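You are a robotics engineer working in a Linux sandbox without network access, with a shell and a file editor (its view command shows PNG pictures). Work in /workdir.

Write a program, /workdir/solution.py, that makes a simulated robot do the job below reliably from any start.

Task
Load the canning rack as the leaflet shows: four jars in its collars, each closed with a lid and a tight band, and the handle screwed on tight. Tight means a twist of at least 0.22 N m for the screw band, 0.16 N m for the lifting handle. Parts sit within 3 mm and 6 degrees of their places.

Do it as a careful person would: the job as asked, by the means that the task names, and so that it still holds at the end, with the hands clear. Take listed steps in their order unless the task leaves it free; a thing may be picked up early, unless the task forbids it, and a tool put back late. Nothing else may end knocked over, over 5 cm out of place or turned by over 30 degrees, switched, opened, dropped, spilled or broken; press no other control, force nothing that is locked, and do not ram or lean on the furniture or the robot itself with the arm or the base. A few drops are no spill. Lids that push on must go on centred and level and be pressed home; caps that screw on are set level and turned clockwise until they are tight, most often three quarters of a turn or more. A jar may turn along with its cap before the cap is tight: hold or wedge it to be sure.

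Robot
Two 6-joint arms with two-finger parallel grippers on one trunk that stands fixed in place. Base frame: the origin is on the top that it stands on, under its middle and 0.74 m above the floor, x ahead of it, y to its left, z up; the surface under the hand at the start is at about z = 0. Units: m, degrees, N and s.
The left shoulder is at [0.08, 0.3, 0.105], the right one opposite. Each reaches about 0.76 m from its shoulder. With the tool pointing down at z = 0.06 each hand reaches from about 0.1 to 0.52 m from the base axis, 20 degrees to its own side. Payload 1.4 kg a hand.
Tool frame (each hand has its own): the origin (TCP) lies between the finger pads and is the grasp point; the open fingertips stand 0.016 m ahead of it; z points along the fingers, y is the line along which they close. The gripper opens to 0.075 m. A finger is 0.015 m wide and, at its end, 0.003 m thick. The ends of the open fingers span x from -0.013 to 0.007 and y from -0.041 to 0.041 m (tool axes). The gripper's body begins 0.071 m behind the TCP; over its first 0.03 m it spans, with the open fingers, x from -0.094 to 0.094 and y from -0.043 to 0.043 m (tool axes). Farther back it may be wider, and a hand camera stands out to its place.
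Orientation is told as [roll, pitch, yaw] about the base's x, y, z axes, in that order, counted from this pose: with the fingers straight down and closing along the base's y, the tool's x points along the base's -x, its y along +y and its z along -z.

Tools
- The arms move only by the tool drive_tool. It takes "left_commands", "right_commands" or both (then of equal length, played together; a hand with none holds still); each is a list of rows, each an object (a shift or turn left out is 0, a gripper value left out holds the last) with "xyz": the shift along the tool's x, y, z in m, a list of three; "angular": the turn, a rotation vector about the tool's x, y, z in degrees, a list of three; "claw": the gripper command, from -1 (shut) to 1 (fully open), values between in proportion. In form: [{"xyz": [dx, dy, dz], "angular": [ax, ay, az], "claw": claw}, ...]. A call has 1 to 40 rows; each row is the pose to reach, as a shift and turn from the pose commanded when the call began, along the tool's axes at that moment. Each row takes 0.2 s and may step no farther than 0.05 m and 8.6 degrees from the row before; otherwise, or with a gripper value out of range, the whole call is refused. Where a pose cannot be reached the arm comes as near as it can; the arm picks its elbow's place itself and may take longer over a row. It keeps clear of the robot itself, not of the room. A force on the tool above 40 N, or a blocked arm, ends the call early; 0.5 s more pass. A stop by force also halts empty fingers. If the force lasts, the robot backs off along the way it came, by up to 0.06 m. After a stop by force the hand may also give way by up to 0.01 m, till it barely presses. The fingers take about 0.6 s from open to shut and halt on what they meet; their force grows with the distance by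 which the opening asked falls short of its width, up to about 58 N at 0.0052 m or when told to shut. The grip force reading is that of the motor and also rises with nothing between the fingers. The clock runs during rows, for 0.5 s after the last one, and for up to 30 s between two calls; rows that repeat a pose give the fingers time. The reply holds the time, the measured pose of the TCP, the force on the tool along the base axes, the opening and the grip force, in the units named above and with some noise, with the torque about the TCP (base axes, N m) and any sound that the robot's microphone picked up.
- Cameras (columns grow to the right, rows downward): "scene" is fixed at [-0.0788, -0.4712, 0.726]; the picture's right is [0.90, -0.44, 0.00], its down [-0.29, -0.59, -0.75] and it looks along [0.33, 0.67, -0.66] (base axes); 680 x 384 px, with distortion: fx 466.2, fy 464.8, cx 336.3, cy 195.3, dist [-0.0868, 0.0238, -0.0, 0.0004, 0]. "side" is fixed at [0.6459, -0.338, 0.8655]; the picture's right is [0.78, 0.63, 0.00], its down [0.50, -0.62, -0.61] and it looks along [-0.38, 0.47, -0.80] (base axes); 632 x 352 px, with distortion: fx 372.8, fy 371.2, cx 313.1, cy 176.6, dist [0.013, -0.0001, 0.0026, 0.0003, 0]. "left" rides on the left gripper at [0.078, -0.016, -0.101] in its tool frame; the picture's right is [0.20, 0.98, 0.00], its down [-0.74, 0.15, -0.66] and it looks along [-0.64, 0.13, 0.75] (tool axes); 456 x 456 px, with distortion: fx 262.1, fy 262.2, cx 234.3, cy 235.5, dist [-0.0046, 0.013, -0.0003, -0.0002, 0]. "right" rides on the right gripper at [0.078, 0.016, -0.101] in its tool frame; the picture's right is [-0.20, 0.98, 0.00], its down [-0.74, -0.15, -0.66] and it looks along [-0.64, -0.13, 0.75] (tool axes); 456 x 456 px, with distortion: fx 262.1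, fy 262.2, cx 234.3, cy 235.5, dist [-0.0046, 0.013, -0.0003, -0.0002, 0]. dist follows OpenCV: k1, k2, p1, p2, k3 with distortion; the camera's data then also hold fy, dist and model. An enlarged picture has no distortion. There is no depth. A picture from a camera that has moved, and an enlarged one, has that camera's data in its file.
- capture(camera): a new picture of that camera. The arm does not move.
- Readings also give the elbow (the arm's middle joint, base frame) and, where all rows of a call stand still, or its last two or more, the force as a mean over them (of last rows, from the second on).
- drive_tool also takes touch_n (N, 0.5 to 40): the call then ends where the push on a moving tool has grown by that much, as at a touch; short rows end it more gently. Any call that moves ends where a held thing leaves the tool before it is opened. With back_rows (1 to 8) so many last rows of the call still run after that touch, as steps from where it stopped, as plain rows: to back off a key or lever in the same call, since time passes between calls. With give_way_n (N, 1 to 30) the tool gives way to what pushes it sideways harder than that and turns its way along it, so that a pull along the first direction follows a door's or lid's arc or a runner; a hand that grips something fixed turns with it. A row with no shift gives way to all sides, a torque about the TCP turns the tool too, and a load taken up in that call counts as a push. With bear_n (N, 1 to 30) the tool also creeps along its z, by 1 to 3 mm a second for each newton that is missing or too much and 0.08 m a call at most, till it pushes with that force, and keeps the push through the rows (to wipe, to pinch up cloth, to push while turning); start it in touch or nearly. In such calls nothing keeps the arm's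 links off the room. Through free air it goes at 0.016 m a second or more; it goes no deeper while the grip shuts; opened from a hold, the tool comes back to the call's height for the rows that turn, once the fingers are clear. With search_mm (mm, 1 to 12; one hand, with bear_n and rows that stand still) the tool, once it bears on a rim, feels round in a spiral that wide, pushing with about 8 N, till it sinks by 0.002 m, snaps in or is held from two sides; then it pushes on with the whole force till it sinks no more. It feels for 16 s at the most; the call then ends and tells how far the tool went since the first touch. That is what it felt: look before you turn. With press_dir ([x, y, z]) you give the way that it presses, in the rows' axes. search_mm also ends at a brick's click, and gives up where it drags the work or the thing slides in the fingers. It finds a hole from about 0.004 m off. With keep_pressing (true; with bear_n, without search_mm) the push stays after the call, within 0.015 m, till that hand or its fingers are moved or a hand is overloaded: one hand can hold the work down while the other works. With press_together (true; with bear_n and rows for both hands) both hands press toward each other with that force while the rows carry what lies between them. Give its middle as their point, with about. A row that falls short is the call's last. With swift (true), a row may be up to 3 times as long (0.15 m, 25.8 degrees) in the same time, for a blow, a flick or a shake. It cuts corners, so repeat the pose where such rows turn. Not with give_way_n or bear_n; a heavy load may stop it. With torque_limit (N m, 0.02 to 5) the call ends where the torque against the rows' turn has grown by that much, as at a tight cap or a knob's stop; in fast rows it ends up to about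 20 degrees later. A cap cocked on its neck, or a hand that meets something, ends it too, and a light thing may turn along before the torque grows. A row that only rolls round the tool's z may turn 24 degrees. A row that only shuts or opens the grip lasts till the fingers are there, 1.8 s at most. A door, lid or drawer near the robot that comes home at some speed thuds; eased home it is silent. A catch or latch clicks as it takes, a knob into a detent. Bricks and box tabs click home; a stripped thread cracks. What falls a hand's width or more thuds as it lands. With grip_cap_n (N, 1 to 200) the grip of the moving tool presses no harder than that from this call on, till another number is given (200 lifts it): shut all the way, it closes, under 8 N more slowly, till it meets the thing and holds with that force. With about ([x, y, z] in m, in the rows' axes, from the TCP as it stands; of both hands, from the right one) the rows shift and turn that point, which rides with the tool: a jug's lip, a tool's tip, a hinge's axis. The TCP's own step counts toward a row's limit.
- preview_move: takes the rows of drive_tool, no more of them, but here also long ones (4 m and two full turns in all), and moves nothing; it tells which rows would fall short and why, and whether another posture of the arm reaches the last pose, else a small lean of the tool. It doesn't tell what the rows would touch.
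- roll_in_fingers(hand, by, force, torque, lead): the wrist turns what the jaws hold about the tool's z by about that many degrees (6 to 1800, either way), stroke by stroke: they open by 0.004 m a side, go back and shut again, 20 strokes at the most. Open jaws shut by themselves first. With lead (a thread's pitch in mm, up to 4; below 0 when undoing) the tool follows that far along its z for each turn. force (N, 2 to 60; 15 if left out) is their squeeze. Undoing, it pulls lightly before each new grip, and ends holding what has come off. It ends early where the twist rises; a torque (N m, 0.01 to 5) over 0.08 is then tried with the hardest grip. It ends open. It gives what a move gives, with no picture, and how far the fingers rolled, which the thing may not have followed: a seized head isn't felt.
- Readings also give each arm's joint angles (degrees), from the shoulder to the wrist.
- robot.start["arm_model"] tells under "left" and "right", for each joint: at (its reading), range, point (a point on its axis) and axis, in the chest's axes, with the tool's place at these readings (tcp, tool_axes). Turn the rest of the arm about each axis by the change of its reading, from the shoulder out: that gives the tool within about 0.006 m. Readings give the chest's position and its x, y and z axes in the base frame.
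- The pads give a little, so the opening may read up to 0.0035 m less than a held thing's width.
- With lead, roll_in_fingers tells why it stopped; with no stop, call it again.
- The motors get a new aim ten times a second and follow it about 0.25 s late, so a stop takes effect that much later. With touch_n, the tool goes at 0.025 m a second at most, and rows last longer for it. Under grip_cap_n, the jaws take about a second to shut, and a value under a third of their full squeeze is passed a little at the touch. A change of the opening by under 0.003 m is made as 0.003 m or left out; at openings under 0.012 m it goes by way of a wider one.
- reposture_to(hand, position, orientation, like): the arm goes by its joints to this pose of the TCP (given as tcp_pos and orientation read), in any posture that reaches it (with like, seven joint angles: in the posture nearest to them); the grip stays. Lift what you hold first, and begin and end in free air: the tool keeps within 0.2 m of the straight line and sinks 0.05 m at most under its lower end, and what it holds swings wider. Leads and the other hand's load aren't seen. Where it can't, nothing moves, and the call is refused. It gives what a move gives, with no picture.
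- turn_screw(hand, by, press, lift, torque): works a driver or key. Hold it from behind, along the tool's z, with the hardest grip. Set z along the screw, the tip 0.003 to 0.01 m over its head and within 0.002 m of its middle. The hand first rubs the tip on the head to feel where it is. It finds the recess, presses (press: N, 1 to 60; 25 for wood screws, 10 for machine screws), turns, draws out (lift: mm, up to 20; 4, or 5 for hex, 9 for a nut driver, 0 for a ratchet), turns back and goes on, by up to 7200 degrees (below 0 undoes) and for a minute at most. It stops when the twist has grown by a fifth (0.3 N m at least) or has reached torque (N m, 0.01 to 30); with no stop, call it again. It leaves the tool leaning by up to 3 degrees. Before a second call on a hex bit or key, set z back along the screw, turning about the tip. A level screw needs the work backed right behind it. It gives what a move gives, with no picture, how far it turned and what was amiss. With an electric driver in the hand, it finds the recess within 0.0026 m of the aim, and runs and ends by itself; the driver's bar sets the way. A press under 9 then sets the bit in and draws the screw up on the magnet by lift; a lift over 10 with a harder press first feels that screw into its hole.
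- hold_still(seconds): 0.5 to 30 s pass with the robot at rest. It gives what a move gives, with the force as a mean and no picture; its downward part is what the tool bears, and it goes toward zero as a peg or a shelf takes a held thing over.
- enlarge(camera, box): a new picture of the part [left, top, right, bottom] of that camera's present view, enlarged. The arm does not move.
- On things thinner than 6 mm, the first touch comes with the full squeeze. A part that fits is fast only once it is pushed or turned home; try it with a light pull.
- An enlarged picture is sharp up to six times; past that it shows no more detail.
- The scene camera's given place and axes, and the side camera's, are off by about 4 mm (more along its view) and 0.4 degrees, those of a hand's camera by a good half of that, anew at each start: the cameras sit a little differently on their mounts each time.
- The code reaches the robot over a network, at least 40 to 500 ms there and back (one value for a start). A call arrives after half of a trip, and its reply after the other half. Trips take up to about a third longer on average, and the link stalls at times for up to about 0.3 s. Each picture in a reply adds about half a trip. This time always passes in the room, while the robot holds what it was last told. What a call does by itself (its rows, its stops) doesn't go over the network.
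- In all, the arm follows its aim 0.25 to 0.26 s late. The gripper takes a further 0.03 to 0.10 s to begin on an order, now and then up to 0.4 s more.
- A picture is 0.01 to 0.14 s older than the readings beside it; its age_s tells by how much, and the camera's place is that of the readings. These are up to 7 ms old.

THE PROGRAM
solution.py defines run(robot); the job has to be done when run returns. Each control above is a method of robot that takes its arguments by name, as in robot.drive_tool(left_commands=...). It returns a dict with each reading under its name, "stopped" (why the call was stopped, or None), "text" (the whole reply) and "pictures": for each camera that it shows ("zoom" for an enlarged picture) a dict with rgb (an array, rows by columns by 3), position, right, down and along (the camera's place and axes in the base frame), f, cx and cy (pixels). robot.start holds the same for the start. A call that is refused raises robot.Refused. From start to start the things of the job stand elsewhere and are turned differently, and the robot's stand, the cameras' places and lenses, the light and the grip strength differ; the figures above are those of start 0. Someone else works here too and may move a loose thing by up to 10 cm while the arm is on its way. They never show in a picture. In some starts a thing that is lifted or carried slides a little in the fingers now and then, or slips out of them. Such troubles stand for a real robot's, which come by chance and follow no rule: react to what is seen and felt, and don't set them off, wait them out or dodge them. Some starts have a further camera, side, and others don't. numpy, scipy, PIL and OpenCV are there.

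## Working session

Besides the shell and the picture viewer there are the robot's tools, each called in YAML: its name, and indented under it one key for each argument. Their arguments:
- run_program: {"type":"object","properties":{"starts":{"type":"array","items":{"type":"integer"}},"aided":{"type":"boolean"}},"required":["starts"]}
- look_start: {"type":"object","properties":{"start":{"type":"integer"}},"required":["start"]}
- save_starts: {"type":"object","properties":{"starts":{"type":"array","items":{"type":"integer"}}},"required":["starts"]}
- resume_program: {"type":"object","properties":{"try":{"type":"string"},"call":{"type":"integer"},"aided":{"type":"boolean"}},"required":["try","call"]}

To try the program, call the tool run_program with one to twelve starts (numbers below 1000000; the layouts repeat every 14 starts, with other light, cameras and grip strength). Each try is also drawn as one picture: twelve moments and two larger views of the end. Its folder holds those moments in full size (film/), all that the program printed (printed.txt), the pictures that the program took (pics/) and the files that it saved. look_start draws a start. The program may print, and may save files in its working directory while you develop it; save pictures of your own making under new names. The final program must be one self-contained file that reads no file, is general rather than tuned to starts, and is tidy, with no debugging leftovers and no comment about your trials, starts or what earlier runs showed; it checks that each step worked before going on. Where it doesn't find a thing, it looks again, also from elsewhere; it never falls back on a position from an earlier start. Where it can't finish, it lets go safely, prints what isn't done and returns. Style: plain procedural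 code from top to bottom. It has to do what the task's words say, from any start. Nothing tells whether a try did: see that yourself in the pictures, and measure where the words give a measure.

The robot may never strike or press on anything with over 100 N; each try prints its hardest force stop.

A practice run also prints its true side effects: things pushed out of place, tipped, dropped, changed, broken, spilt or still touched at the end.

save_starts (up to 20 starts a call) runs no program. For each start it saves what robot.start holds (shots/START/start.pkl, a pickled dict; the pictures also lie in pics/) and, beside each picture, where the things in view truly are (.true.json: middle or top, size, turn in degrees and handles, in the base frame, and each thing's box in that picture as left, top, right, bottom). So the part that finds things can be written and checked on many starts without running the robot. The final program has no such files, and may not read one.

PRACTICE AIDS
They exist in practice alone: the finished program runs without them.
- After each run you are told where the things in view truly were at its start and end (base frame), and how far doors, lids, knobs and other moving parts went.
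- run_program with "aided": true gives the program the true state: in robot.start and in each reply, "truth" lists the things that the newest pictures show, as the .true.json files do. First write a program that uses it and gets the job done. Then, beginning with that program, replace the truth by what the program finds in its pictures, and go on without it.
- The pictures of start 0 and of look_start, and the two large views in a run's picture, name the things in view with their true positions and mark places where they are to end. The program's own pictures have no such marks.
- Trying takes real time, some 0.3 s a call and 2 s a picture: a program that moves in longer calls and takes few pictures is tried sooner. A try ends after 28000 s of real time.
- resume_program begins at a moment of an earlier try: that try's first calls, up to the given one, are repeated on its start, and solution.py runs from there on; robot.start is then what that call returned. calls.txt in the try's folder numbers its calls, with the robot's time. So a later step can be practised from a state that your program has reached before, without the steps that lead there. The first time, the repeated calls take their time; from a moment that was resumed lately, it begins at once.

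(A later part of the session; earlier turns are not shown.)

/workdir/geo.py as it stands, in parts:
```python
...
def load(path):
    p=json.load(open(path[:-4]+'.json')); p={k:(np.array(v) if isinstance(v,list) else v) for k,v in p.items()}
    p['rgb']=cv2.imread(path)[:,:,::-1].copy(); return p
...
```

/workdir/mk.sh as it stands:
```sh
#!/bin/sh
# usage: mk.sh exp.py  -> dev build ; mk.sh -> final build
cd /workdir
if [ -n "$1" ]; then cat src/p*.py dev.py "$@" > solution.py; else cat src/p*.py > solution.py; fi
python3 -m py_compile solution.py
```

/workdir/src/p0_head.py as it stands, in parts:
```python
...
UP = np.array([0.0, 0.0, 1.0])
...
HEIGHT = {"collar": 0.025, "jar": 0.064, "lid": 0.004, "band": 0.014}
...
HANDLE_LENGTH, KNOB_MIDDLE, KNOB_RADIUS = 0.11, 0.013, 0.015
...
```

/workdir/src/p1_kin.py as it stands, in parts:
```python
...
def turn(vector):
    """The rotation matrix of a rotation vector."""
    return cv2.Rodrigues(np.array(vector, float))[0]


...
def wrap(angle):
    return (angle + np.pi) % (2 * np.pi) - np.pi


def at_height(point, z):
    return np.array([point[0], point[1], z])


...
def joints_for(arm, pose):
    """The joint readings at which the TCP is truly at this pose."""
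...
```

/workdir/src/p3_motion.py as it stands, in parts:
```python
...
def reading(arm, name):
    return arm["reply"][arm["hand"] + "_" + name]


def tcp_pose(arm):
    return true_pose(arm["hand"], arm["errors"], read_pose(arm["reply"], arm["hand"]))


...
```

```bash
cd /workdir; cat src/p5_calib.py src/p6_survey.py
```

```text
# ---------------------------------------------------------------- calibration

# Usual value and spread of an arm's errors: joint offsets, base tilt, base shift, camera shift, camera turn.
ERROR_UNITS = np.r_[[np.radians(1)] * 8, [0.001] * 6, [np.radians(1)] * 3]
ERROR_MEAN = ERROR_UNITS * [0, -0.1, 0.1, 0, 0, 0, -0.15, -0.7, 0, 0, -0.7, 0, 0, 1, 0, 0, 0]
ERROR_SPREAD = ERROR_UNITS * [0.4, 0.3, 0.4, 2, 1.6, 2.4, 0.2, 0.2, 10, 3, 1, 2.5, 1.5, 1.5, 0.15, 0.15, 0.1]


def fit_errors(sightings, rack):
    """The arms' errors and the rack's pose that best explain the sightings, and how badly they do.

    sightings holds for each hand a list of pairs: the read pose, and the rack's pose in the camera.
    """
    def unpack(values):
        return (dict(zip(sightings, ERROR_MEAN + values[3:].reshape(-1, 17))),
                (rack[0] + [values[0], values[1], 0], turn(UP * values[2]) @ rack[1]))

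    def misfit(values):
        errors, placed = unpack(values)
        terms = [(own - ERROR_MEAN) / ERROR_SPREAD for own in errors.values()]
        for hand, own in errors.items():
            mount = camera_mount(hand, own)
            for read, seen in sightings[hand]:
                position, axes = compose(compose(true_pose(hand, own, read), mount), seen)
                twist = turn_between(placed[1], axes)
                twist[2] = wrap(4 * twist[2]) / 4
                terms += [(position - placed[0]) / 0.0005, twist / np.radians(0.15)]
        return np.concatenate(terms)

    scale = np.r_[0.01, 0.01, 0.03, np.tile(ERROR_SPREAD, len(sightings))]
    fit = least_squares(misfit, 0 * scale, x_scale=scale, loss="soft_l1", f_scale=2)
    return *unpack(fit.x), np.sqrt(np.mean(fit.fun ** 2))


def calibration_views(arm, centre):
    """Five unlike poses from which the hand's camera sees the rack."""
    least = np.clip(140 * (bearing(arm["hand"], centre)[1] - 0.37), 0, 35)
    return [within_reach(arm, looking_pose(arm, centre, height + least / 1500, np.radians(lean + least),
                                           np.radians(twist), np.radians(20 - least / 4)))
            for height, lean, twist in ((0.12, 5, 0), (0.115, 0, 75), (0.14, 25, 0), (0.115, 0, -75), (0.105, 0, 0))]


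def sight_rack_all_round(world, arm):
    """Sightings of the rack from five poses that agree with each other; None if there are none."""
    sightings = []
    for count in range(15):
        travel(world, arm, calibration_views(arm, world["rack"][0])[count % 5])
        drive(arm, [{}])
        view = look(arm)
        seen = sight_rack(view, world["rack"][0], 0.2, world["rack"], False)
        if seen is None:
            continue
        world["rack"] = levelled(seen)
        sightings = sightings[-4:] + [(view["read"], compose(invert(view["pose"]), seen))]
        if len(sightings) == 5 and fit_errors({arm["hand"]: sightings}, world["rack"])[2] < 1.5:
            return sightings
    return None


def calibrate(world):
    """Find both arms' errors on the rack. An arm looks anew if the rack was moved since its turn."""
    arms, sightings = world["arms"], {}
    for hand in sorted(HANDS, key=lambda hand: bearing(hand, world["rack"][0])[1]) * 3:
        found = sight_rack_all_round(world, arms[hand])
        if found:
            sightings[hand] = found
        if len(sightings) == 2:
            errors, rack, misfit = fit_errors(sightings, world["rack"])
            if misfit < 1.5:
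                world["rack"] = rack
                for name in HANDS:
                    arms[name]["errors"] = errors[name]
                return True
    return False


# ---------------------------------------------------------------- surveying the bench

def look_from(world, arm, pose):
    travel(world, arm, pose, OPENING)
    view = look(arm)
    world["views"].append(view)
    if world["calibrated"]:
        note_bench(world, view)
        note_parts(world, view)
    else:
        world["chroma"][arm["hand"]] = bench_chroma([each for each in world["views"] if each["hand"] == arm["hand"]])
        note_bench(world, view)
    draw_map(world)


def survey(world, arm, inner, outer):
    """Look from near the arm's base and from farther out, at these swings; outward only where there is room."""
    stances = [(swing, [(0.15, 0.16, 5)]) for swing in inner]
    stances += [(swing, [(0.33 + min(swing + 45, 0) / 700, 0.17, 10), (0.28, 0.2, 20), (0.22, 0.22, 30)]) for swing in outer]
    for swing, choices in stances:
        poses = [stance(arm["hand"], swing, *choice) for choice in choices]
        poses = [pose for pose in poses if swing <= 0 or over_bench(world, arm, pose)]
        if poses:
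            look_from(world, arm, poses[0])


def first_sight_of_rack(world):
    for view in world["views"]:
        seen = sight_rack(view, on_level(view, [[view["lens"][0, 2], view["lens"][1, 2] / 2]], 0)[0], 0.2)
        if seen:
            yield levelled(seen)


def get_bearings(world):
    """Find the rack, calibrate both arms on it, and map the bench and the loose parts."""
    for shift in (0, 12, -12):
        for arm in world["arms"].values():
            survey(world, arm, [], [shift, shift - 35, shift - 60])
            survey(world, arm, np.add([-75, -38, 0, 25, 50, 75, 100], shift), [])
        seen = list(first_sight_of_rack(world))
        if seen:
            world["rack"] = seen[-1]
            if calibrate(world):
                break
    else:
        raise RuntimeError("the rack was not found")
    world["calibrated"] = True
    world["bare"][:] = False
    for view in world["views"]:
        arm = world["arms"][view["hand"]]
        view["pose"] = compose(true_pose(arm["hand"], arm["errors"], view["read"]), camera_mount(arm["hand"], arm["errors"]))
        note_bench(world, view)
    for view in world["views"]:
        note_parts(world, view)
    draw_map(world)
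    for arm in world["arms"].values():
        survey(world, arm, [], [30, 60, 90])


def loose_parts(world, kind, count):
    """The likeliest loose parts of a kind, that many at most; the bench is searched again if there are none."""
    for arm, shift in [(arm, shift) for shift in (15, 0, 8) for arm in world["arms"].values()] + [(None, None)]:
        parts = sorted((part for part in world["parts"] if part["kind"] == kind), key=lambda part: -part["merit"])
        if parts or arm is None:
            return parts[:count]
        survey(world, arm, np.add([90, 55, 20, -15, -50, -85], shift), np.add([-65, -35, -5, 25, 55, 80], shift))


# ---------------------------------------------------------------- keeping track of the rack

def rack_score(world, view, shifts, twists, slack):
    """How well the view bears out the tops in the four collars, with the rack shifted and twisted."""
    total = 0
    for slot, top in enumerate(world["load"]):
        arm = slot_foot(world, slot, top) - world["rack"][0]
        places = world["rack"][0] + shifts + arm + np.multiply.outer(twists, np.cross(UP, arm))
        total = total + outline_score(view, top, places, UP, slack) / 4
    return total


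def track_rack(world, view):
    """Follow a small move of the rack."""
    def score(values, slack):
        return rack_score(world, view, values * [0.0015, 0.0015, 0], values[:, 2] * 0.015, slack)

    values, best = climb(score, 3, 2.0)
    if best > 0.2:
        world["rack"] = world["rack"][0] + values * [0.0015, 0.0015, 0], turn(UP * values[2] * 0.015) @ world["rack"][1]


def seek_rack(world, view):
    """Search the view widely for the rack with its load. Returns whether it was found."""
    step = 0.002
    grid = level_grid(world["rack"][0], 0.2, step)
    layers = {top: np.array([outline_score(view, top, row + UP * SEAT[top], UP, 2.0) for row in grid.reshape(67, -1, 3)])
              .reshape(grid.shape[:2]) for top in set(world["load"])}
    choices = []
    for twist in np.radians(np.arange(-44, 45, 2)):
        axes = turn(UP * twist) @ world["rack"][1]
        scores = np.sort([ndimage.shift(layers[top], -place[:2] / step, order=1)
                          for top, place in zip(world["load"], collar_places((np.zeros(3), axes)))], 0)
        best = np.unravel_index(scores.sum(0).argmax(), grid.shape[:2])
        choices.append((scores.sum(0)[best], scores[1][best], grid[best], axes))
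    _, third_best, place, axes = max(choices, key=lambda choice: choice[0])
    if third_best < 0.25:
        return False
    world["rack"] = place, axes
    track_rack(world, view)
    return True


def find_rack_again(world, arm):
    """Look for the rack from above, and from round about where it last stood."""
    direction = bearing(arm["hand"], world["rack"][0])[0]
    for offset in np.r_[np.zeros((1, 3)), circle(0.07, 6)] @ turn(UP * direction).T:
        lean = np.radians(np.clip(140 * (bearing(arm["hand"], world["rack"][0] + offset)[1] - 0.22), 15, 45))
        height = 0.19 if arm["held"] and arm["held"]["kind"] == "handle" else 0.17
        travel(world, arm, within_reach(arm, looking_pose(arm, world["rack"][0] + offset, height, lean, 0, np.radians(15))))
        if seek_rack(world, look(arm)):
            return
    raise RuntimeError("the rack was lost from sight")
```

```bash
cd /workdir; cat src/p7_carry.py src/p8_screw.py src/p9_run.py
```

```text
# ---------------------------------------------------------------- choosing grips

LEANS = np.radians([0, 10, -10, 20, 28, 36])
ROLLS = np.radians(np.arange(-112, 113, 16))
HOVER = {"jar": 0.135, "lid": 0.118, "band": 0.118, "handle": 0.118}
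COSTLY = 12


def grip_pose(part, axes):
    grip = GRIPS[part["kind"]]
    position = part["place"] + part["axis"] * grip["height"] - axes[:, 2] * grip["ahead"]
    return at_height(position, max(position[2], 0.0168)), axes


def held_by(pose, part):
    """The part in the frame of a tool at this pose, whose axes are kept as those that hold it level."""
    return {**moved_part(invert(pose), part), "level": pose[1]}


def way_up(arm, pose, kind):
    """The highest pose straight above this one that the arm reaches, and the pose to hover at."""
    height = max(HOVER[kind], pose[0][2] + 0.04)
    above = [(at_height(pose[0], z), pose[1]) for z in np.linspace(height, pose[0][2] + 0.035, 7)]
    back = 0.5 * (height - pose[0][2]) * pose[1][:, 2] * [1, 1, 0] / pose[1][2, 2]
    return (next((each for each in above if reaches(arm, each, 0.04)), None),
            within_reach(arm, (at_height(pose[0] + back, height), pose[1])))


def pose_cost(world, arm, obstacles, pose, held):
    """How crowded and how strained the way down to a pose is, with open fingers and with the part in them."""
    room = joint_room(joints_for(arm, pose))
    above, hover = way_up(arm, pose, held["kind"]) if room > 0.05 else (None, None)
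    if above is None:
        return np.inf
    balls = tool_balls(arm, GRIPS[held["kind"]]["opening"], held)
    way = joint_path([joints_for(arm, each) for each in (pose, above, hover)], np.radians(12))
    costs = [crowding(world, obstacles, arm_balls(arm, q, balls)) for q in way[1:]]
    costs.append(crowding(world, obstacles, arm_balls(arm, way[0], hand_balls(arm["hand"], GRIPS[held["kind"]]["opening"]))))
    failures = sum(np.linalg.norm(pose[0] - other[0]) < 0.02 and np.linalg.norm(turn_between(pose[1], other[1])) < 0.5
                   for other in world["failed"])
    return max(costs) + max(1 - room / 0.2, 0) + 0.1 * abs(way[0][5]) + 5 * apart(above[0], hover[0]) + 1.5 * failures


def best_pose(world, arm, held, middle):
    """The least cost of having the held part level with its middle at a point, and the pose for that."""
    obstacles = obstacles_for(world, arm, middle, parked=True)
    yaw = bearing(arm["hand"], middle)[0] - np.arctan2(-held["level"][0, 1], held["level"][1, 1])
    poses = [(middle - axes @ middle_of(held), axes) for axes in (turn(UP * (yaw + roll)) @ held["level"] for roll in ROLLS)]
    return min(((pose_cost(world, arm, obstacles, pose, held), pose) for pose in poses), key=lambda choice: choice[0])


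def grip_choices(world, part):
    """For each arm and lean: the arm, the cost of holding an upright part where it is, and the pose."""
    return [(arm, *best_pose(world, arm, held_by(grip_pose(part, tool_axes(0, lean)), part), part["place"]))
            for arm in world["arms"].values() for lean in LEANS]


def next_errand(world, kind, slots):
    """The part to fetch next, the arm and pose to grip it with, and its slot; no slot means: bring it nearer."""
    parts = loose_parts(world, kind, len(slots))
    if not parts:
        raise RuntimeError(f"no further {kind} was found")
    sources = [grip_choices(world, part) for part in parts]
    targets = [grip_choices(world, upright(kind, slot_foot(world, slot, kind))) for slot in slots]
    leaning = np.tile((LEANS / np.radians(20)) ** 2 + 0.3 * (LEANS != 0), 2)
    errands = {}
    for i, source in enumerate(sources):
        lifting = leaning + [cost for _, cost, _ in source]
        for j, target in enumerate(targets):
            direct = lifting + [cost for _, cost, _ in target]
            detour = lifting.min() + min(leaning + [cost for _, cost, _ in target]) + (8 if kind == "lid" else 3)
            best = direct.argmin() if direct.min() <= detour else lifting.argmin()
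            errands[i, j] = (min(direct.min(), detour, 1000), lifting[best] - leaning[best], leaning[best],
                             (parts[i], source[best][0], source[best][2], slots[j] if direct.min() <= detour else None))
    pairs = zip(*linear_sum_assignment([[errands[i, j][0] for j in range(len(slots))] for i in range(len(parts))]))
    _, lifting, _, errand = min((errands[pair] for pair in pairs), key=lambda each: each[1] - 0.5 * each[2])
    if lifting > COSTLY:
        raise RuntimeError(f"no {kind} can be gripped without knocking something")
    return errand


def free_spot(world, arms, kind):
    """The roomiest place on the bench that these arms reach well."""
    room = np.minimum(np.minimum(world["to_low"], world["to_tall"] - 0.05), 0.12)
    for x, y, radius, top in obstacles_for(world, arms[0])[0]:
        room = np.minimum(room, np.hypot(MAP_GRID[..., 0] - x, MAP_GRID[..., 1] - y) - radius - min(top, 0.1) / 3)
    room = np.minimum(room, 0.09 if kind == "handle" else 0.065)
    for arm in arms:
        distance = np.linalg.norm(MAP_GRID - arm_base(arm["hand"]), axis=2)
        room -= 0.4 * np.maximum(distance - 0.41, 0) + 0.02 * np.abs(distance - 0.3) + (distance > 0.5)
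    return MAP_GRID[np.unravel_index(room.argmax(), room.shape)]


# ---------------------------------------------------------------- picking up and setting down

def raised(pose, by):
    return pose[0] + UP * by, pose[1]


def grip_holds(arm, name):
    return abs(reading(arm, "gripper_width") - GRIPS[name]["width"]) < 0.0045


def rise(arm, kind):
    """Go straight up and on to the hovering height. Returns why it stopped, or None."""
    now = tcp_pose(arm)
    above, hover = way_up(arm, now, kind)
    steps = [] if above is None else [(position, now[1]) for position in np.linspace(now[0], above[0], 4)[1:]]
    return follow(arm, [joints_for(arm, pose) for pose in steps + [hover]], 0.018)


def look_round(world, arm):
    view = look(arm)
    note_bench(world, view)
    note_parts(world, view)
    draw_map(world)
    return view


def let_slip(world, arm):
    """The part has left the fingers: open them and see where it went."""
    arm["held"] = None
    set_fingers(arm, OPENING)
    here = at_height(tcp_pose(arm)[0], 0)
    travel(world, arm, within_reach(arm, looking_pose(arm, here, 0.17, np.radians(15))))
    look_round(world, arm)


def pick_up(world, arm, part, pose):
    """Grip a loose part and lift it. Returns whether it is in the hand."""
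    kind, grip = part["kind"], GRIPS[part["kind"]]
    held = held_by(pose, part)
    above, hover = way_up(arm, pose, kind)
    travel(world, arm, hover, grip["opening"])
    view = look(arm)
    if not over_rack(world, part["place"]):
        forget(world, part)
        note_bench(world, view)
        note_parts(world, view)
        draw_map(world)
        part = next((other for other in world["parts"] if other["kind"] == kind and apart(other["place"], part["place"]) < 0.01), None)
    world["failed"].append(pose)
    if part is None or pose_cost(world, arm, obstacles_for(world, arm, middle_of(part)), pose, held) > 2 * COSTLY:
        return False
    clear = part["place"][2] + HEIGHT.get(kind, 0.01) + 0.027 - pose[0][2]
    slide(arm, above)
    slide(arm, raised(grip_pose(part, pose[1]), clear))
    seen = fit_resting(look_at(arm, middle_of(part), 0.07 if kind == "handle" else 0.045), part, kind != "jar")
    if seen["score"] > 0.25:
        twist = np.cross(part["axis"], seen["axis"])[2]
        pose = grip_pose(seen, turn(UP * twist) @ pose[1])
        settle(arm, raised(pose, clear))
        slide(arm, pose, touch_n=7)
        if tcp_pose(arm)[0][2] < pose[0][2] + 0.004:
            settle(arm, pose, 0.0012, 2)
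            held = held_by(tcp_pose(arm), seen)
            set_fingers(arm, 0, grip_cap_n=grip["force"])
            if grip_holds(arm, kind):
                forget(world, part)
                arm["held"] = held
                if not rise(arm, kind) and grip_holds(arm, kind):
                    world["failed"].pop()
                    return True
                let_slip(world, arm)
                return False
            set_fingers(arm, grip["opening"])
    rise(arm, kind)
    forget(world, part)
    look_round(world, arm)
    return False


def measure_held(arm):
    """See where exactly an upright part sits in the fingers."""
    pose = tcp_pose(arm)
    part = moved_part(pose, arm["held"])
    seen = fit_part(look_at(arm, part["place"] + 0.6 * UP * HEIGHT[part["kind"]], 0.045), part, depth=True)
    if seen["score"] > 0.25:
        arm["held"] = moved_part(invert(pose), seen)


def lower(arm, pose, clear):
    """Come to rest that far above a pose, then go down till it touches. Returns the height left."""
    slide(arm, raised(pose, clear), 0.015)
    settle(arm, raised(pose, clear), 0.0005)
    slide(arm, raised(pose, -0.003), touch_n=6)
    return tcp_pose(arm)[0][2] - pose[0][2]


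def let_go(arm):
    """Open the fingers and go up. Returns the part as it was left."""
    part = moved_part(tcp_pose(arm), arm["held"])
    arm["held"] = None
    set_fingers(arm, min(GRIPS[part["kind"]]["width"] + 0.016, OPENING))
    rise(arm, part["kind"])
    return part


def set_aside(world, arm, taker):
    """Set the held part down on a free spot of the bench where the arm taker reaches it."""
    held = arm["held"]
    level = middle_of(moved_part((np.zeros(3), held["level"]), {**held, "place": np.zeros(3)}))
    height = level[2] + 0.009 if held["kind"] == "handle" else 0
    cost, pose = best_pose(world, arm, held, at_height(free_spot(world, [arm, taker], held["kind"]), height))
    if cost > COSTLY:
        cost, pose = best_pose(world, arm, held, at_height(free_spot(world, [arm], held["kind"]), height))
    above, hover = way_up(arm, pose, held["kind"])
    if travel(world, arm, hover) or not grip_holds(arm, held["kind"]):
        return let_slip(world, arm)
    slide(arm, above or hover)
    lower(arm, pose, 0.02)
    world["parts"].append({**let_go(arm), "merit": 0})
    look_round(world, arm)


def look_into_slot(world, arm, slot, hover):
    """What is topmost in the slot, seen from beside it so that the held part hides none of it; or None."""
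    sides = [within_reach(arm, (hover[0] + side * 0.06 * hover[1][:, 1] - 0.012 * hover[1][:, 0] * [1, 1, 0], hover[1]))
             for side in (-1, 1)]
    obstacles, balls = obstacles_for(world, arm, parked=True), tool_balls(arm)
    pose = min(sides, key=lambda side: crowding(world, obstacles, arm_balls(arm, joints_for(arm, side), balls))
               + 10 * apart(side[0], world["rack"][0]) - 30 * abs((side[0] - hover[0]) @ hover[1][:, 1]))
    if travel(world, arm, pose):
        return None
    track_rack(world, look(arm))
    top = upright(world["load"][slot], slot_foot(world, slot, world["load"][slot]))
    seen = fit_resting(look_at(arm, top["place"] + UP * HEIGHT[top["kind"]], 0.045), top)
    return seen if seen["score"] > 0.28 else None


def put_in_slot(world, arm, slot):
    """Put the held part into its place in the rack. Returns whether it is seen to sit there."""
    kind, under = arm["held"]["kind"], world["load"][slot]
    seat = SEAT[kind] + (THREAD_TRAVEL if kind == "band" else 0)
    for _ in range(4):
        cost, pose = best_pose(world, arm, arm["held"], at_height(slot_foot(world, slot, kind), seat))
        if cost > COSTLY:
            break
        above, hover = way_up(arm, pose, kind)
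        below = look_into_slot(world, arm, slot, hover)
        if not grip_holds(arm, kind):
            let_slip(world, arm)
            return False
        if below is None:
            find_rack_again(world, arm)
            continue
        slide(arm, hover)
        measure_held(arm)
        pose = at_height(below["place"], seat) - pose[1] @ arm["held"]["place"], pose[1]
        slide(arm, above)
        left = lower(arm, pose, SEAT[under] + HEIGHT[under] + 0.006 - seat)
        if kind == "jar" and 0.003 < left < 0.015:
            slide(arm, raised(pose, -0.003), touch_n=14)
            left = tcp_pose(arm)[0][2] - pose[0][2]
        if left < (0.008 if kind == "jar" else 0.004):
            let_go(arm)
            return sits_in_slot(world, arm, slot, upright(kind, at_height(below["place"], seat)))
        world["failed"].append(pose)
        rise(arm, kind)
    set_aside(world, arm, nearer_arm(world, world["rack"][0]))
    return False


def sits_in_slot(world, arm, slot, part):
    """Check a part that was just let go. One that sits askew is listed as loose, to be taken again."""
    view = look_at(arm, part["place"] + UP * HEIGHT[part["kind"]], 0.06)
    places = level_grid(part["place"], 0.015, 0.001).reshape(-1, 3)
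    best = places[outline_score(view, part["kind"], places, UP, 4).argmax()]
    seen = fit_part(view, upright(part["kind"], best), depth=part["kind"] != "jar")
    colours = colours_of(view, world["chroma"][arm["hand"]])
    if seen["score"] < 0.25 or not has_colour(view, colours, part["kind"], seen["place"]):
        look_round(world, arm)
        return False
    if apart(seen["place"], part["place"]) > 0.003 or seen["place"][2] > part["place"][2] + 0.004:
        world["parts"].append({**seen, "merit": 2})
        return False
    world["load"][slot] = part["kind"]
    return True


def nearer_arm(world, point):
    return min(world["arms"].values(), key=lambda arm: bearing(arm["hand"], point)[1])


def fill_slots(world, kind, under):
    """Put a part of this kind on what is under it in each of the four collars; bands are screwed tight."""
    for _ in range(20):
        slots = [slot for slot, top in enumerate(world["load"]) if top == under]
        if not slots:
            return
        part, arm, pose, slot = next_errand(world, kind, slots)
        if not pick_up(world, arm, part, pose):
            continue
        if slot is None:
            set_aside(world, arm, nearer_arm(world, world["rack"][0]))
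        elif put_in_slot(world, arm, slot) and kind == "band":
            screw_band(world, slot)
    raise RuntimeError(f"a {kind} would not go into its place")


# ---------------------------------------------------------------- screwing

def turning_range(world, arm, centre, opening):
    """The yaws from and to which the upright hand can turn clockwise about a point in one stroke."""
    obstacles, balls = obstacles_for(world, arm, centre, parked=True), hand_balls(arm["hand"], opening)
    yaws = bearing(arm["hand"], centre)[0] + np.radians(np.arange(130, -131, -5))
    good = []
    for yaw in yaws:
        q = joints_for(arm, (centre, tool_axes(yaw)))
        near, _, links = gaps(world, obstacles, arm_balls(arm, q, balls)) if joint_room(q) > 0.06 else (-1, 0, -1)
        good.append(near > 0.004 and links > 0)
    labels, count = ndimage.label(good)
    run = yaws[labels == 1 + np.argmax(np.bincount(labels)[1:])] if count else yaws[:1]
    return run[0], run[-1]


def turner_for(world, centre, opening):
    """The arm with the longest stroke about a point, and that stroke's first and last yaw."""
    arm, first, last = max(((arm, *turning_range(world, arm, centre, opening)) for arm in world["arms"].values()),
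                           key=lambda choice: choice[1] - choice[2] - bearing(choice[0]["hand"], centre)[1])
    if first - last < np.radians(35):
        raise RuntimeError("no hand has room to turn at the rack")
    return arm, first, last


def yaw_now(arm):
    """The hand's yaw, counted so that it does not jump within the wrist's range."""
    position, axes = tcp_pose(arm)
    direction = bearing(arm["hand"], position)[0]
    return direction + wrap(np.arctan2(-axes[0, 1], axes[1, 1]) - direction)


def turn_about(arm, centre, yaw, step=7.0, **options):
    """Turn the hand about the vertical through centre to this yaw. Returns why it stopped, or None."""
    start, (position, axes) = read_pose(arm["reply"], arm["hand"]), tcp_pose(arm)
    angle = yaw - yaw_now(arm)
    spins = [turn(UP * each) for each in np.linspace(0, angle, min(int(abs(np.degrees(angle)) / step) + 2, 41))[1:]]
    poses = [(centre + spin @ (position - centre), spin @ axes) for spin in spins]
    return drive(arm, [row_to(start, forward(arm["hand"], joints_for(arm, pose))) for pose in poses], **options)


def pushing(arm, pose, force):
    """The pose to command so that the soft joints, held at this pose, push with that force."""
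    q = joints_for(arm, pose)
    tip = forward(arm["hand"], q)[0]
    torques = np.array([(forward(arm["hand"], q + 1e-5 * joint)[0] - tip) @ force / 1e-5 for joint in np.eye(6)])
    return forward(arm["hand"], q + torques / JOINT_STIFFNESS)


def wedge_and_turn(arm, angle):
    """Turn the gripped band while its jar is pressed down and wedged sideways in the collar.

    Returns the greatest twist that was felt.
    """
    position, axes = tcp_pose(arm)

    def command(spin, side):
        turned = turn(-UP * spin) @ axes
        return pushing(arm, (position, turned), turned[:, 0] * side)

    drive(arm, [{}] * 6, bear_n=30)
    stages = [(0, 0)] + [(spin, 5) for spin in np.linspace(0, angle, 5)] + [(angle, 0)]
    twists = []
    for before, after in zip(stages, stages[1:]):
        rows = [row_to(command(*before), command(*stage)) for stage in np.linspace(before, after, 6)[1:]]
        if drive(arm, rows, bear_n=30 if after[1] else 15):
            break
        twists.append(reading(arm, "moment")[2])
    drive(arm, [{}] * 6, bear_n=2)
    return max(twists, default=0)


def screw_band(world, slot):
    """Run the band that was set on a jar down its thread and tighten it."""
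    band = upright("band", slot_foot(world, slot, "band") + UP * THREAD_TRAVEL)
    arm, first, last = turner_for(world, band["place"] + UP * 0.012, 0.068)
    for attempt in range(3):
        pose = band["place"] + UP * 0.0125, tool_axes(first)
        above, hover = way_up(arm, pose, "band")
        travel(world, arm, hover, 0.068)
        seen = fit_resting(look_at(arm, band["place"] + UP * 0.014, 0.045), band)
        if seen["score"] > 0.3:
            break
        find_rack_again(world, arm)
        band = upright("band", slot_foot(world, slot, "band") + UP * THREAD_TRAVEL)
        arm, first, last = turner_for(world, band["place"] + UP * 0.012, 0.068)
    else:
        raise RuntimeError("a band was lost from sight")
    band, turned = seen, 0
    slide(arm, above or hover)
    lower(arm, (band["place"] + UP * 0.0155, pose[1]), 0.025)
    while turned < np.radians(1300):
        band = fit_resting(look_at(arm, band["place"] + UP * 0.014, 0.04), band, True)
        if band["score"] < 0.25:
            break
        height = band["place"][2] - SEAT["band"]
        settle(arm, (at_height(band["place"], SEAT["band"] + 0.0155 + 0.4 * height), tool_axes(first)))
        seated = turned > np.radians(530)
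        set_fingers(arm, 0, grip_cap_n=200 if seated else 25)
        if not grip_holds(arm, "band"):
            break
        tight = seated and wedge_and_turn(arm, min(first - last, np.radians(48))) > 0.15
        if not tight:
            drive(arm, [{}] * 3, bear_n=12)
            turn_about(arm, band["place"], max(last, first - max(np.radians(540) - turned, np.radians(120))), bear_n=12)
        turned += first - yaw_now(arm)
        set_fingers(arm, 0.068)
        if tight and height < 0.0025:
            rise(arm, "band")
            return
        turn_about(arm, band["place"], first, 7.8)
        band["place"] = at_height(band["place"], SEAT["band"] + max(height - (first - last) / (2 * np.pi) * 0.004, 0))
    set_fingers(arm, 0.068)
    rise(arm, "band")
    raise RuntimeError("a band would not screw down")


# ---------------------------------------------------------------- the job

def make_world(robot):
    world = {"arms": make_arms(robot), "rack": None, "calibrated": False, "views": [], "chroma": {}, "parts": [],
             "bare": np.zeros(MAP_GRID.shape[:2], bool), "load": ["collar"] * 4, "handle_on": False, "failed": []}
    world["to_tall"] = world["to_low"] = np.zeros(MAP_GRID.shape[:2])
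    return world


def run(robot):
    world = make_world(robot)
    get_bearings(world)
    fill_slots(world, "jar", "collar")
    fill_slots(world, "lid", "jar")
    fill_slots(world, "band", "lid")
```

```bash
cd /workdir; cat dev.py; cat exp.py; cat lib.py
```

```text
import pickle, time, os
np.set_printoptions(suppress=True,linewidth=200,precision=2)
_LOG=open('log.txt','a')
def log(*a):
    print(*a,file=_LOG,flush=True)
SAVE={}
def keep(name,view,**kw):
    v=dict(view); v['rgb']=v['rgb'].astype(np.uint8); v.update(kw); SAVE[name]=v; pickle.dump(SAVE,open('out.pkl','wb'))
def truth(reply,name):
    return [t for t in reply['truth'] if t['name']==name]
def near(reply,name,p):
    return min(truth(reply,name),key=lambda t:np.linalg.norm(np.array(t['centre'])[:2]-np.array(p)[:2]))
def status(arm,tag=''):
    r=arm['reply']; h=arm['hand']; p,R=tcp_pose(arm)
    log(tag,'t',r['time_s'],'tcp',p*1000,'tilt',np.degrees(R[:2,2]),'F',r[h+'_contact_force'],'M',r[h+'_moment'],'w',r[h+'_gripper_width'],'g',r[h+'_grasp_force'],r['stopped'],{k:v for k,v in r.items() if not k.startswith(('left','right','chest')) and k not in('text','truth','pictures','stopped','time_s')})
def tell(reply,name,p):
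    t=near(reply,name,p); log('   TRUTH',name,t['centre'],'yaw',t['yaw'],'tilt',t['tilt'],{k:v for k,v in t.items() if k not in('name','centre','size','yaw','tilt','foot_top_z')}); return t
def zoom_scene(robot,X,w,name,cam='scene',start=None):
    v=fixed_view(robot.capture(camera=cam)['pictures'][cam]); u=project(v,np.array(X,float)); 
    r=robot.enlarge(camera=cam,box=[int(u[0]-w),int(u[1]-w),int(u[0]+w),int(u[1]+w)]); keep(name,fixed_view(r['pictures']['zoom'])); return r
def hover(arm,p,roll=0,lean=0):
    p=np.array(p,float); return p,tool_axes(bearing(arm['hand'],p)[0]+np.radians(roll),np.radians(lean))
def goto(arm,pose,**k):
    q=joints_for(arm,pose); assert joint_room(q)>0,(pose,np.degrees(q)); s=follow(arm,[q],**k); assert not s,s
def calib(arm,rack):
    S=[]
    for roll,lean,z,back in ((0,5,0.11,0),(-80,0,0.1,0),(0,25,0.12,0.05),(80,0,0.1,0),(0,0,0.09,0.04)):
        p,R=hover(arm,at_height(rack[0],z),roll,lean); p=p+back*R[:,0]*[1,1,0]
        goto(arm,(p,R)); drive(arm,[{}]); v=look(arm); x=sight_rack(v,rack[0])
        pose=x['pose']; pose=(pose[0],max([pose[1]@turn(UP*k*np.pi/2) for k in range(4)],key=lambda m:m[:,0]@rack[1][:,0]))
        S.append((read_pose(arm['reply'],arm['hand']),compose(invert(v['pose']),pose)))
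    arm['errors'],rack,e=fit_errors(arm['hand'],S,rack,np.array([0.0004,0.0004,0.005]))
    log('errors',np.degrees(arm['errors'][:8]),arm['errors'][8:14]*1000,np.degrees(arm['errors'][14:]),rack[0]*1000,e)
    return rack
def both(robot,c,names=('screw band','currant jelly jar','sealing lid','canning rack')):
    r=robot.capture(camera='scene'); s='      '
    for n in names:
        try:
            t=near(r,n,c); s+=f"{n.split()[-1]} {t['centre']} y{t['yaw']} t{t['tilt']} | "
        except Exception as e: s+='no '+n+' | '
    log(s)
def spin_rows(arm,centre,yaw0,yaw1,z0,z1,step=8):
    n=int(abs(np.degrees(yaw1-yaw0))/step)+1
    start=read_pose(arm['reply'],arm['hand'])
    return [row_to(start,forward(arm['hand'],joints_for(arm,(at_height(centre,z0+(z1-z0)*k/n),tool_axes(yaw0+(yaw1-yaw0)*k/n))))) for k in range(1,n+1)]
def yaw_now(arm):
    R=tcp_pose(arm)[1]; return np.arctan2(-R[0,1],R[1,1])
def rel(robot,col):
    r=robot.capture(camera='scene'); b=near(r,'screw band',col); j=near(r,'currant jelly jar',col); k=near(r,'canning rack',col)
    log('      rel',(b['yaw']-j['yaw']+180)%360-180,'band',b['centre'],b['yaw'],b['tilt'],'jar',j['centre'],j['yaw'],j['tilt'],'rack',k['centre'],k['yaw'],k['tilt'])
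def gauge(arm,n=8):
    robot=arm['robot']; out=[]
    for k in range(n):
        drive(arm,[{'angular':[0,0,(2.37 if k<n/2 else -1.91)]}])
        r=robot.capture(camera=arm['hand']); p=tcp_pose(arm)[0]; b=near(r,'screw band',p); j=near(r,'currant jelly jar',p)
        out.append((b['yaw']-j['yaw']+180)%360-180)
    log('      GAUGE',np.mean(out),out,'tilt',b['tilt'],j['tilt'],b['centre'],j['centre'])
STIFF=np.array([160,200,160,14,12,8.])
def pushing(hand,q,force):
    tip=forward(hand,q)[0]
    return q+np.array([(forward(hand,q+1e-5*e)[0]-tip)@force/1e-5 for e in np.eye(6)])/STIFF
def calib_far(arm,rack):
    S=[]; h=arm['hand']; b,r=bearing(h,rack[0]); d=np.array([np.cos(b),np.sin(b),0])
    for roll,lean,z,back,side in ((0,25,0.13,0.09,0),(-70,25,0.13,0.09,0.03),(0,45,0.17,0.12,0),(70,25,0.13,0.09,-0.03),(0,15,0.11,0.12,0.0)):
        back=max(back-0.5*(0.57-r),0.02)
        p=at_height(rack[0],z)-d*back+side*np.cross(UP,d); A=tool_axes(b,np.radians(lean))@turn(UP*np.radians(roll))
        goto(arm,(p,A)); drive(arm,[{}]); v=look(arm); x=sight_rack(v,rack[0])
        if not x: log('no rack'); continue
        pose=x['pose']; pose=(pose[0],max([pose[1]@turn(UP*k*np.pi/2) for k in range(4)],key=lambda m:m[:,0]@rack[1][:,0]))
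        S.append((read_pose(arm['reply'],h),compose(invert(v['pose']),pose)))
    arm['errors'],rk,e=fit_errors(h,S,rack,np.array([0.0002,0.0002,0.002]))
    log('errors',np.degrees(arm['errors'][:8]),arm['errors'][8:14]*1000,np.degrees(arm['errors'][14:]),rk[0]*1000,e)
def about_rows(arm,point,angle,sink=0,step=7):
    """rows that turn the tool about the vertical through point"""
    n=int(abs(np.degrees(angle))/step)+1; start=read_pose(arm['reply'],arm['hand']); p,A=tcp_pose(arm); rows=[]
    for k in range(1,n+1):
        T=turn(UP*angle*k/n); pose=(point+T@(p-point)-UP*sink*k/n,T@A); q=joints_for(arm,pose); assert joint_room(q)>0,np.degrees(q)
        rows.append(row_to(start,forward(arm['hand'],q)))
    return rows
def hrel(arm,c):
    r=arm['robot'].capture(camera=arm['hand']); b=near(r,'lifting handle',c); k=near(r,'canning rack',c)
    log('      rel',(b['yaw']-k['yaw']+180)%360-180,'handle',b['centre'],b['yaw'],b['tilt'],'rack',k['centre'],k['yaw'],k['tilt'],'toolyaw',np.degrees(yaw_now(arm)))
def hgauge(arm,n=6):
    robot=arm['robot']; r=robot.capture(camera=arm['hand']); p=tcp_pose(arm)[0]; b=near(r,'lifting handle',p); j=near(r,'canning rack',p)
def stance(hand,swing,radius,z,lean,roll=0):
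    b=SIDE[hand]*np.radians(swing)
    return arm_base(hand)+[radius*np.cos(b),radius*np.sin(b),z],tool_axes(b+np.radians(roll),np.radians(lean))
def tucked(arm,pose):
    b,r=bearing(arm['hand'],pose[0]); d=max(r-0.3,0)
    p=pose[0]-d*np.array([np.cos(b),np.sin(b),0]); return within_reach(arm,(at_height(p,max(p[2],0.135)),pose[1]))
def safe(arm,pose):
    now=tcp_pose(arm); b0,r0=bearing(arm['hand'],now[0]); b1,r1=bearing(arm['hand'],pose[0]); via=[]
    if max(r0,r1)>0.345 and abs(b1-b0)>0.15: via=[tucked(arm,now),tucked(arm,pose)]
    s=follow(arm,[joints_for(arm,p) for p in via+[pose]]); assert not s,s
def travel(world,arm,pose):
    other=[a for a in world['arms'].values() if a is not arm][0]; P=stance(other['hand'],55,0.2,0.16,5)
    if np.linalg.norm(tcp_pose(other)[0]-P[0])>0.2: safe(other,P)
    safe(arm,pose)
_fit=fit_errors; FITS=[]
def fit_errors(s,r):
    x=_fit(s,r); log('fit',list(s),x[1][0]*1000,x[2]); FITS.append(dict(s)); return x
def run(robot):
    A=make_arms(robot); views=[]; world={'arms':A}; T=[]; rng=np.random.default_rng(int(1e4*reading(A['left'],'tcp_pos')[2]))
    cap=robot.capture; last={}
    class Spy:
        def __getattr__(s,n):
            f=getattr(robot,n)
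            def g(**k):
                r=f(**k)
                if n in('capture','enlarge'): last['truth']=r['truth']
                return r
            return g
    for a in A.values(): a['robot']=Spy()
    def store(v,tag,lst,**k):
        v=dict(v,rgb=v['rgb'].astype(np.uint8),tag=tag,truth=last['truth'],**k); lst.append(v)
        for t in last['truth']:
            if not any(o['name']==t['name'] and np.linalg.norm(np.array(o['centre'])-t['centre'])<0.02 for o in T): T.append(t)
    for h in HANDS: store(look(A[h]),'start',views)
    for h in HANDS:
        arm=A[h]
        for s in ((60,0.33,0.17,10),(25,0.33,0.17,10),(-10,0.33,0.17,10),(-45,0.33,0.17,10),(-65,0.17,0.16,3),(-25,0.17,0.16,3),(15,0.17,0.16,3),(55,0.17,0.16,3),(90,0.17,0.16,3)):
            travel(world,arm,stance(h,*s)); v=look(arm); store(v,str(s),views)
            x=sight_rack(v,on_level(v,[[228,110]],0)[0],0.2)
            if x: world['rack']=levelled(x); log('rack',h,s,x[0])
    out={'views':views,'close':[]}; pickle.dump(out,open('survey.pkl','wb'))
    log('calibrated',calibrate(world)); out.update(errors={h:A[h]['errors'] for h in HANDS},rack=world['rack'],sightings=FITS[-1],rack_truth=near(last,'canning rack',world['rack'][0]))
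    log(out['rack_truth'],world['rack'][0])
    for h in HANDS: e=A[h]['errors']; log(np.degrees(e[:8]),e[8:14]*1000,np.degrees(e[14:]))
    pickle.dump(out,open('survey.pkl','wb'))
    todo=[t for t in T if t['name'] in('currant jelly jar','sealing lid','screw band','lifting handle')]
    for h in HANDS:
        arm=A[h]; mine=[t for t in todo if min(HANDS,key=lambda k:bearing(k,np.array(t['centre']))[1])==h]
        for t in sorted(mine,key=lambda t:bearing(h,np.array(t['centre']))[0]):
            c=np.array(t['centre']); z=0.12 if 'jar' in t['name'] else 0.1; roll=0 if c[0]>0.38 else rng.uniform(-60,60)
            for lean in range(25 if c[0]>0.38 else 0,45,5):
                R=tool_axes(bearing(h,c)[0]+np.radians(roll),np.radians(lean)); P=(c+R[:,2]*(z-c[2])/R[2,2],R)
                if reaches(arm,P): break
            else: continue
            travel(world,arm,P); drive(arm,[{}]); store(look(arm),t['name'],out['close'],aim=c); store(look_at(arm,c,0.07 if 'handle' in t['name'] else 0.05),t['name'],out['close'],aim=c,zoom=True)
    pickle.dump(out,open('survey.pkl','wb'))
import glob,pickle,json,sys
for f in sorted(glob.glob('/workdir/src/p*.py')): exec(open(f).read())
np.set_printoptions(suppress=True,linewidth=200,precision=3)
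def bgr(v,s=1):
    im=np.ascontiguousarray(np.clip(v['rgb'],0,255).astype(np.uint8)[...,::-1])
    return cv2.resize(im,None,fx=s,fy=s,interpolation=cv2.INTER_CUBIC) if s!=1 else im
def draw(im,v,pts,col=(0,255,0),s=1,closed=False,t=1):
    u=(project(v,np.asarray(pts,float))+0.5)*s-0.5
    cv2.polylines(im,[np.round(u*16).astype(np.int32)],closed,col,t,cv2.LINE_AA,4)
def tile(ims,cols):
    h=max(i.shape[0] for i in ims); w=max(i.shape[1] for i in ims); rows=(len(ims)+cols-1)//cols
    out=np.zeros((rows*h,cols*w,3),np.uint8)
    for k,i in enumerate(ims): out[k//cols*h:k//cols*h+i.shape[0],k%cols*w:k%cols*w+i.shape[1]]=i
    return out
def label(im,s,p=(3,14),col=(0,255,255)): cv2.putText(im,s,p,0,0.45,col,1,cv2.LINE_AA); return im
def load(f):
    """survey data with calibrated poses and truth mapped into the calibrated frame"""
    D=pickle.load(open(f,'rb')); C=pickle.load(open('/workdir/tmp/cal.pkl','rb'))
    if f in C: D.update(C[f])
    else:
        t=D['rack_truth']; r=D['rack']; R=turn(UP*wrap(4*(np.arctan2(r[1][1,0],r[1][0,0])-np.radians(t['yaw'])))/4); D['T']=(r[0]-R@at_height(t['centre'],0),R)
    R=D['T'][1]
    for v in D['views']+D['close']:
        h=v['hand']; e=D['errors'][h]; v['rgb']=v['rgb'].astype(np.float32); v['raw']=v['pose']
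        v['pose']=compose(true_pose(h,e,v['read']),camera_mount(h,e))
        for x in v['truth']: x['c']=D['T'][0]+R@np.array(x['centre'])
        if 'aim' in v:
            c=[x for x in v['truth'] if x['name']==v['tag']]
            v['it']=min(c,key=lambda x:np.linalg.norm(np.array(x['centre'])-v['aim'])) if c else None
    return D
FILES=list(pickle.load(open('/workdir/tmp/cal.pkl','rb')))
```

```bash
cd /workdir; mkdir -p old; mv dev.py old/dev_old.py; mv exp.py old/exp_survey.py; mv t[0-9].py t1[0-9].py t2[0-9].py t3[0-3].py geo.py grid0.py kin0.py lib0.py old/
cat > dev.py <<'EOF'


# ================================================================ DEV ONLY
import pickle, time, os, traceback
np.set_printoptions(suppress=True,linewidth=250,precision=1)
_LOG=open('log.txt','a')
D={'calls':0,'truth':[],'T':None,'t':0,'depth':0,'n':0}
NAMES={'jar':'currant jelly jar','lid':'sealing lid','band':'screw band','handle':'lifting handle','rack':'canning rack'}
def log(*a):
    print(f"[{D['calls']:4d} {D['t']:6.1f}]"+'  '*D['depth'],*a,file=_LOG,flush=True)
def mm(p): return np.round(np.asarray(p,float)*1000,1)
class Spy:
    def __init__(s,robot): s.r=robot; s.start=robot.start; s.Refused=robot.Refused
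    def __getattr__(s,n):
        f=getattr(s.r,n)
        def g(**k):
            D['calls']+=1
            r=f(**k)
            if r.get('truth') and n in('capture','enlarge'): D['truth']=r['truth']
            if 'time_s' in r: D['t']=r['time_s']
            if r.get('stopped'): log('   STOP',n,{a:b for a,b in k.items() if 'commands' not in a},r['stopped'])
            snd=[(a,b) for a,b in r.items() if 'sound' in a and b]
            if snd: log('   SOUND',snd)
            return r
        return g
def tnear(kind,p):
    c=[t for t in D['truth'] if t['name']==NAMES[kind]]
    if not c or D['T'] is None: return None
    for t in c: t['c']=D['T'][0]+D['T'][1]@np.array(t['centre'])
    return min(c,key=lambda t:np.linalg.norm(t['c']-p))
def centre_of(part):
    k=part['kind']; return part['place']+part['axis']*(HANDLE_LENGTH/2 if k=='handle' else HEIGHT[k]/2)
def desc(part):
    if part is None: return 'None'
    c=centre_of(part); t=tnear(part['kind'],c) if part['kind'] in NAMES else None
    s=f"{part['kind']}@{mm(part['place'])} sc {part.get('score',0):.2f}"
    if part['axis'][2]<0.9999: s+=f" ax {np.round(part['axis'],3).tolist()}"
    if t: s+=f" err {mm(c-t['c'])} tilt {t['tilt']} yaw {t['yaw']}"
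    return s
def pdesc(arm,pose):
    return f"{arm['hand'][0]} {mm(pose[0])} q {np.round(np.degrees(joints_for(arm,pose)))} lean {np.degrees(np.arccos(np.clip(-pose[1][2,2],-1,1))):.0f}"
def status(arm,tag=''):
    log(tag,pdesc(arm,tcp_pose(arm)),'F',reading(arm,'contact_force'),'M',reading(arm,'moment'),'w',reading(arm,'gripper_width'),'g',reading(arm,'grasp_force'))
def keep(name,view,**kw):
    os.makedirs('views',exist_ok=True); D['n']+=1
    v={k:x for k,x in view.items() if k not in('edges','mask')}; v['rgb']=v['rgb'].astype(np.uint8); v.update(kw); v['truth']=D['truth']; v['T']=D['T']
    pickle.dump(v,open(f"views/{D['calls']:04d}_{name}.pkl",'wb'))
def checkpoint(world):
    w={k:v for k,v in world.items() if k not in('arms','views')}; w['views']=[]
    w['arms']={h:{k:v for k,v in a.items() if k!='robot'} for h,a in world['arms'].items()}
    for k in('to_tall','to_low'): w[k]=w[k].astype(np.float32)
    os.makedirs('ckpt',exist_ok=True); pickle.dump((w,dict(D)),open(f"ckpt/{D['calls']}.pkl",'wb')); log('CKPT',D['calls'],world['load'])
def restore(robot,f):
    w,d=pickle.load(open(f,'rb')); D.update(d); D['depth']=0
    for a in w['arms'].values(): a['robot']=robot
    return w
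def wrap_fn(name,before=None,after=None):
    if name not in globals(): return
    f=globals()[name]
    def g(*a,**k):
        if before: before(*a,**k)
        D['depth']+=1; t0=time.process_time()
        try: r=f(*a,**k)
        finally: D['depth']-=1
        D['cpu']=time.process_time()-t0
        if after: after(r,*a,**k)
        return r
    globals()[name]=g
def after_cal(r,world):
    rk=world['rack']; log('calibrated',r,mm(rk[0]),np.degrees(np.arctan2(rk[1][1,0],rk[1][0,0])))
    t=[t for t in D['truth'] if t['name']==NAMES['rack']]
    if t and r:
        t=t[0]; R=turn(UP*wrap(4*(np.arctan2(rk[1][1,0],rk[1][0,0])-np.radians(t['yaw'])))/4)
        R=np.eye(3) if np.abs(R[1,0])<0.012 else R
        D['T']=(rk[0]-R@at_height(t['centre'],0),R); log('frame',mm(D['T'][0]),np.degrees(R[1,0]))
def after_bear(r,world):
    for p in sorted(world['parts'],key=lambda p:p['kind']): log('  part',p['kind'],mm(p['place']),round(p['merit'],2))
wrap_fn('calibrate',None,after_cal)
wrap_fn('fit_errors',None,lambda r,s,k:log('fit',list(s),mm(r[1][0]),round(r[2],2)))
wrap_fn('get_bearings',None,after_bear)
wrap_fn('next_errand',lambda w,*a:checkpoint(w),lambda r,*a:log('errand',r[0]['kind'],mm(r[0]['place']),pdesc(r[1],r[2]),'slot',r[3],f"cpu {D['cpu']:.1f}"))
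wrap_fn('pick_up',None,lambda r,w,arm,*a:status(arm,f'pick_up {r}'))
wrap_fn('put_in_slot',None,lambda r,w,arm,*a:log('put_in_slot',r))
wrap_fn('set_aside',lambda *a:log('set_aside'))
wrap_fn('let_slip',lambda w,arm:status(arm,'let_slip'))
wrap_fn('find_rack_again',lambda *a:log('find_rack_again'),lambda r,w,a:log('rack',mm(w['rack'][0])))
wrap_fn('track_rack',None,lambda r,w,v:log('track_rack',mm(w['rack'][0]),(lambda t:mm(w['rack'][0]-t['c'])[:2] if t else '')(tnear('rack',w['rack'][0]))))
wrap_fn('sits_in_slot',None,lambda r,*a:log('sits',r))
wrap_fn('measure_held',lambda arm:log('held',mm(arm['held']['place'])),lambda r,arm:log('held',mm(arm['held']['place'])))
wrap_fn('lower',lambda arm,pose,c:log('lower to',pdesc(arm,pose)),lambda r,arm,*a:status(arm,f'left {r*1000:.1f}'))
wrap_fn('settle',None,lambda r,arm,*a,**k:r>0.0012 and log('settle left',mm(r)))
wrap_fn('screw_band',lambda w,*a:checkpoint(w),lambda r,*a:log('screwed'))
wrap_fn('turner_for',None,lambda r,*a:log('turner',r[0]['hand'],np.degrees(r[1:])))
wrap_fn('turn_about',None,lambda r,arm,*a,**k:status(arm,'turned'))
wrap_fn('wedge_and_turn',None,lambda r,arm,*a:status(arm,f'wedge {r}'))
wrap_fn('loose_parts',lambda w,k,c:any(p['kind']==k for p in w['parts']) or log('SEARCH',k))
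def after_fit(r,view,part,*a,**k):
    if view['lens'][0,0]>290: log('fit',desc(r),'moved',mm(r['place']-part['place'])); keep('fit',view,guess=part,part=r)
wrap_fn('fit_part',None,after_fit)
wrap_fn('note_parts',None,lambda r,w,v:keep('note',v,parts=[dict(p) for p in w['parts']]) if D.get('notes') else None)
_run=run
def run(robot):
    try: main(Spy(robot))
    except Exception as e:
        log(traceback.format_exc()); print('EXC',repr(e))
    log('END')
EOF
cat > exp.py <<'EOF'
def main(robot):
    D['notes']=True
    _run(robot)
EOF
./mk.sh exp.py; ls runs | tail -3; cat runs/029_start112/calls.txt | head -20
```

```text
029_start122
029_start123
029_start125
1 0.2 s capture
2 0.6 s capture
3 3.3 s drive_tool
4 6.1 s drive_tool
5 6.4 s capture
6 8.9 s drive_tool
7 9.3 s capture
8 11.8 s drive_tool
9 12.1 s capture
10 14.5 s drive_tool
11 14.8 s capture
12 17.1 s drive_tool
13 17.4 s capture
14 19.9 s drive_tool
15 20.2 s capture
16 22.8 s drive_tool
17 23.1 s capture
18 25.6 s drive_tool
19 25.9 s capture
20 28.2 s drive_tool
```

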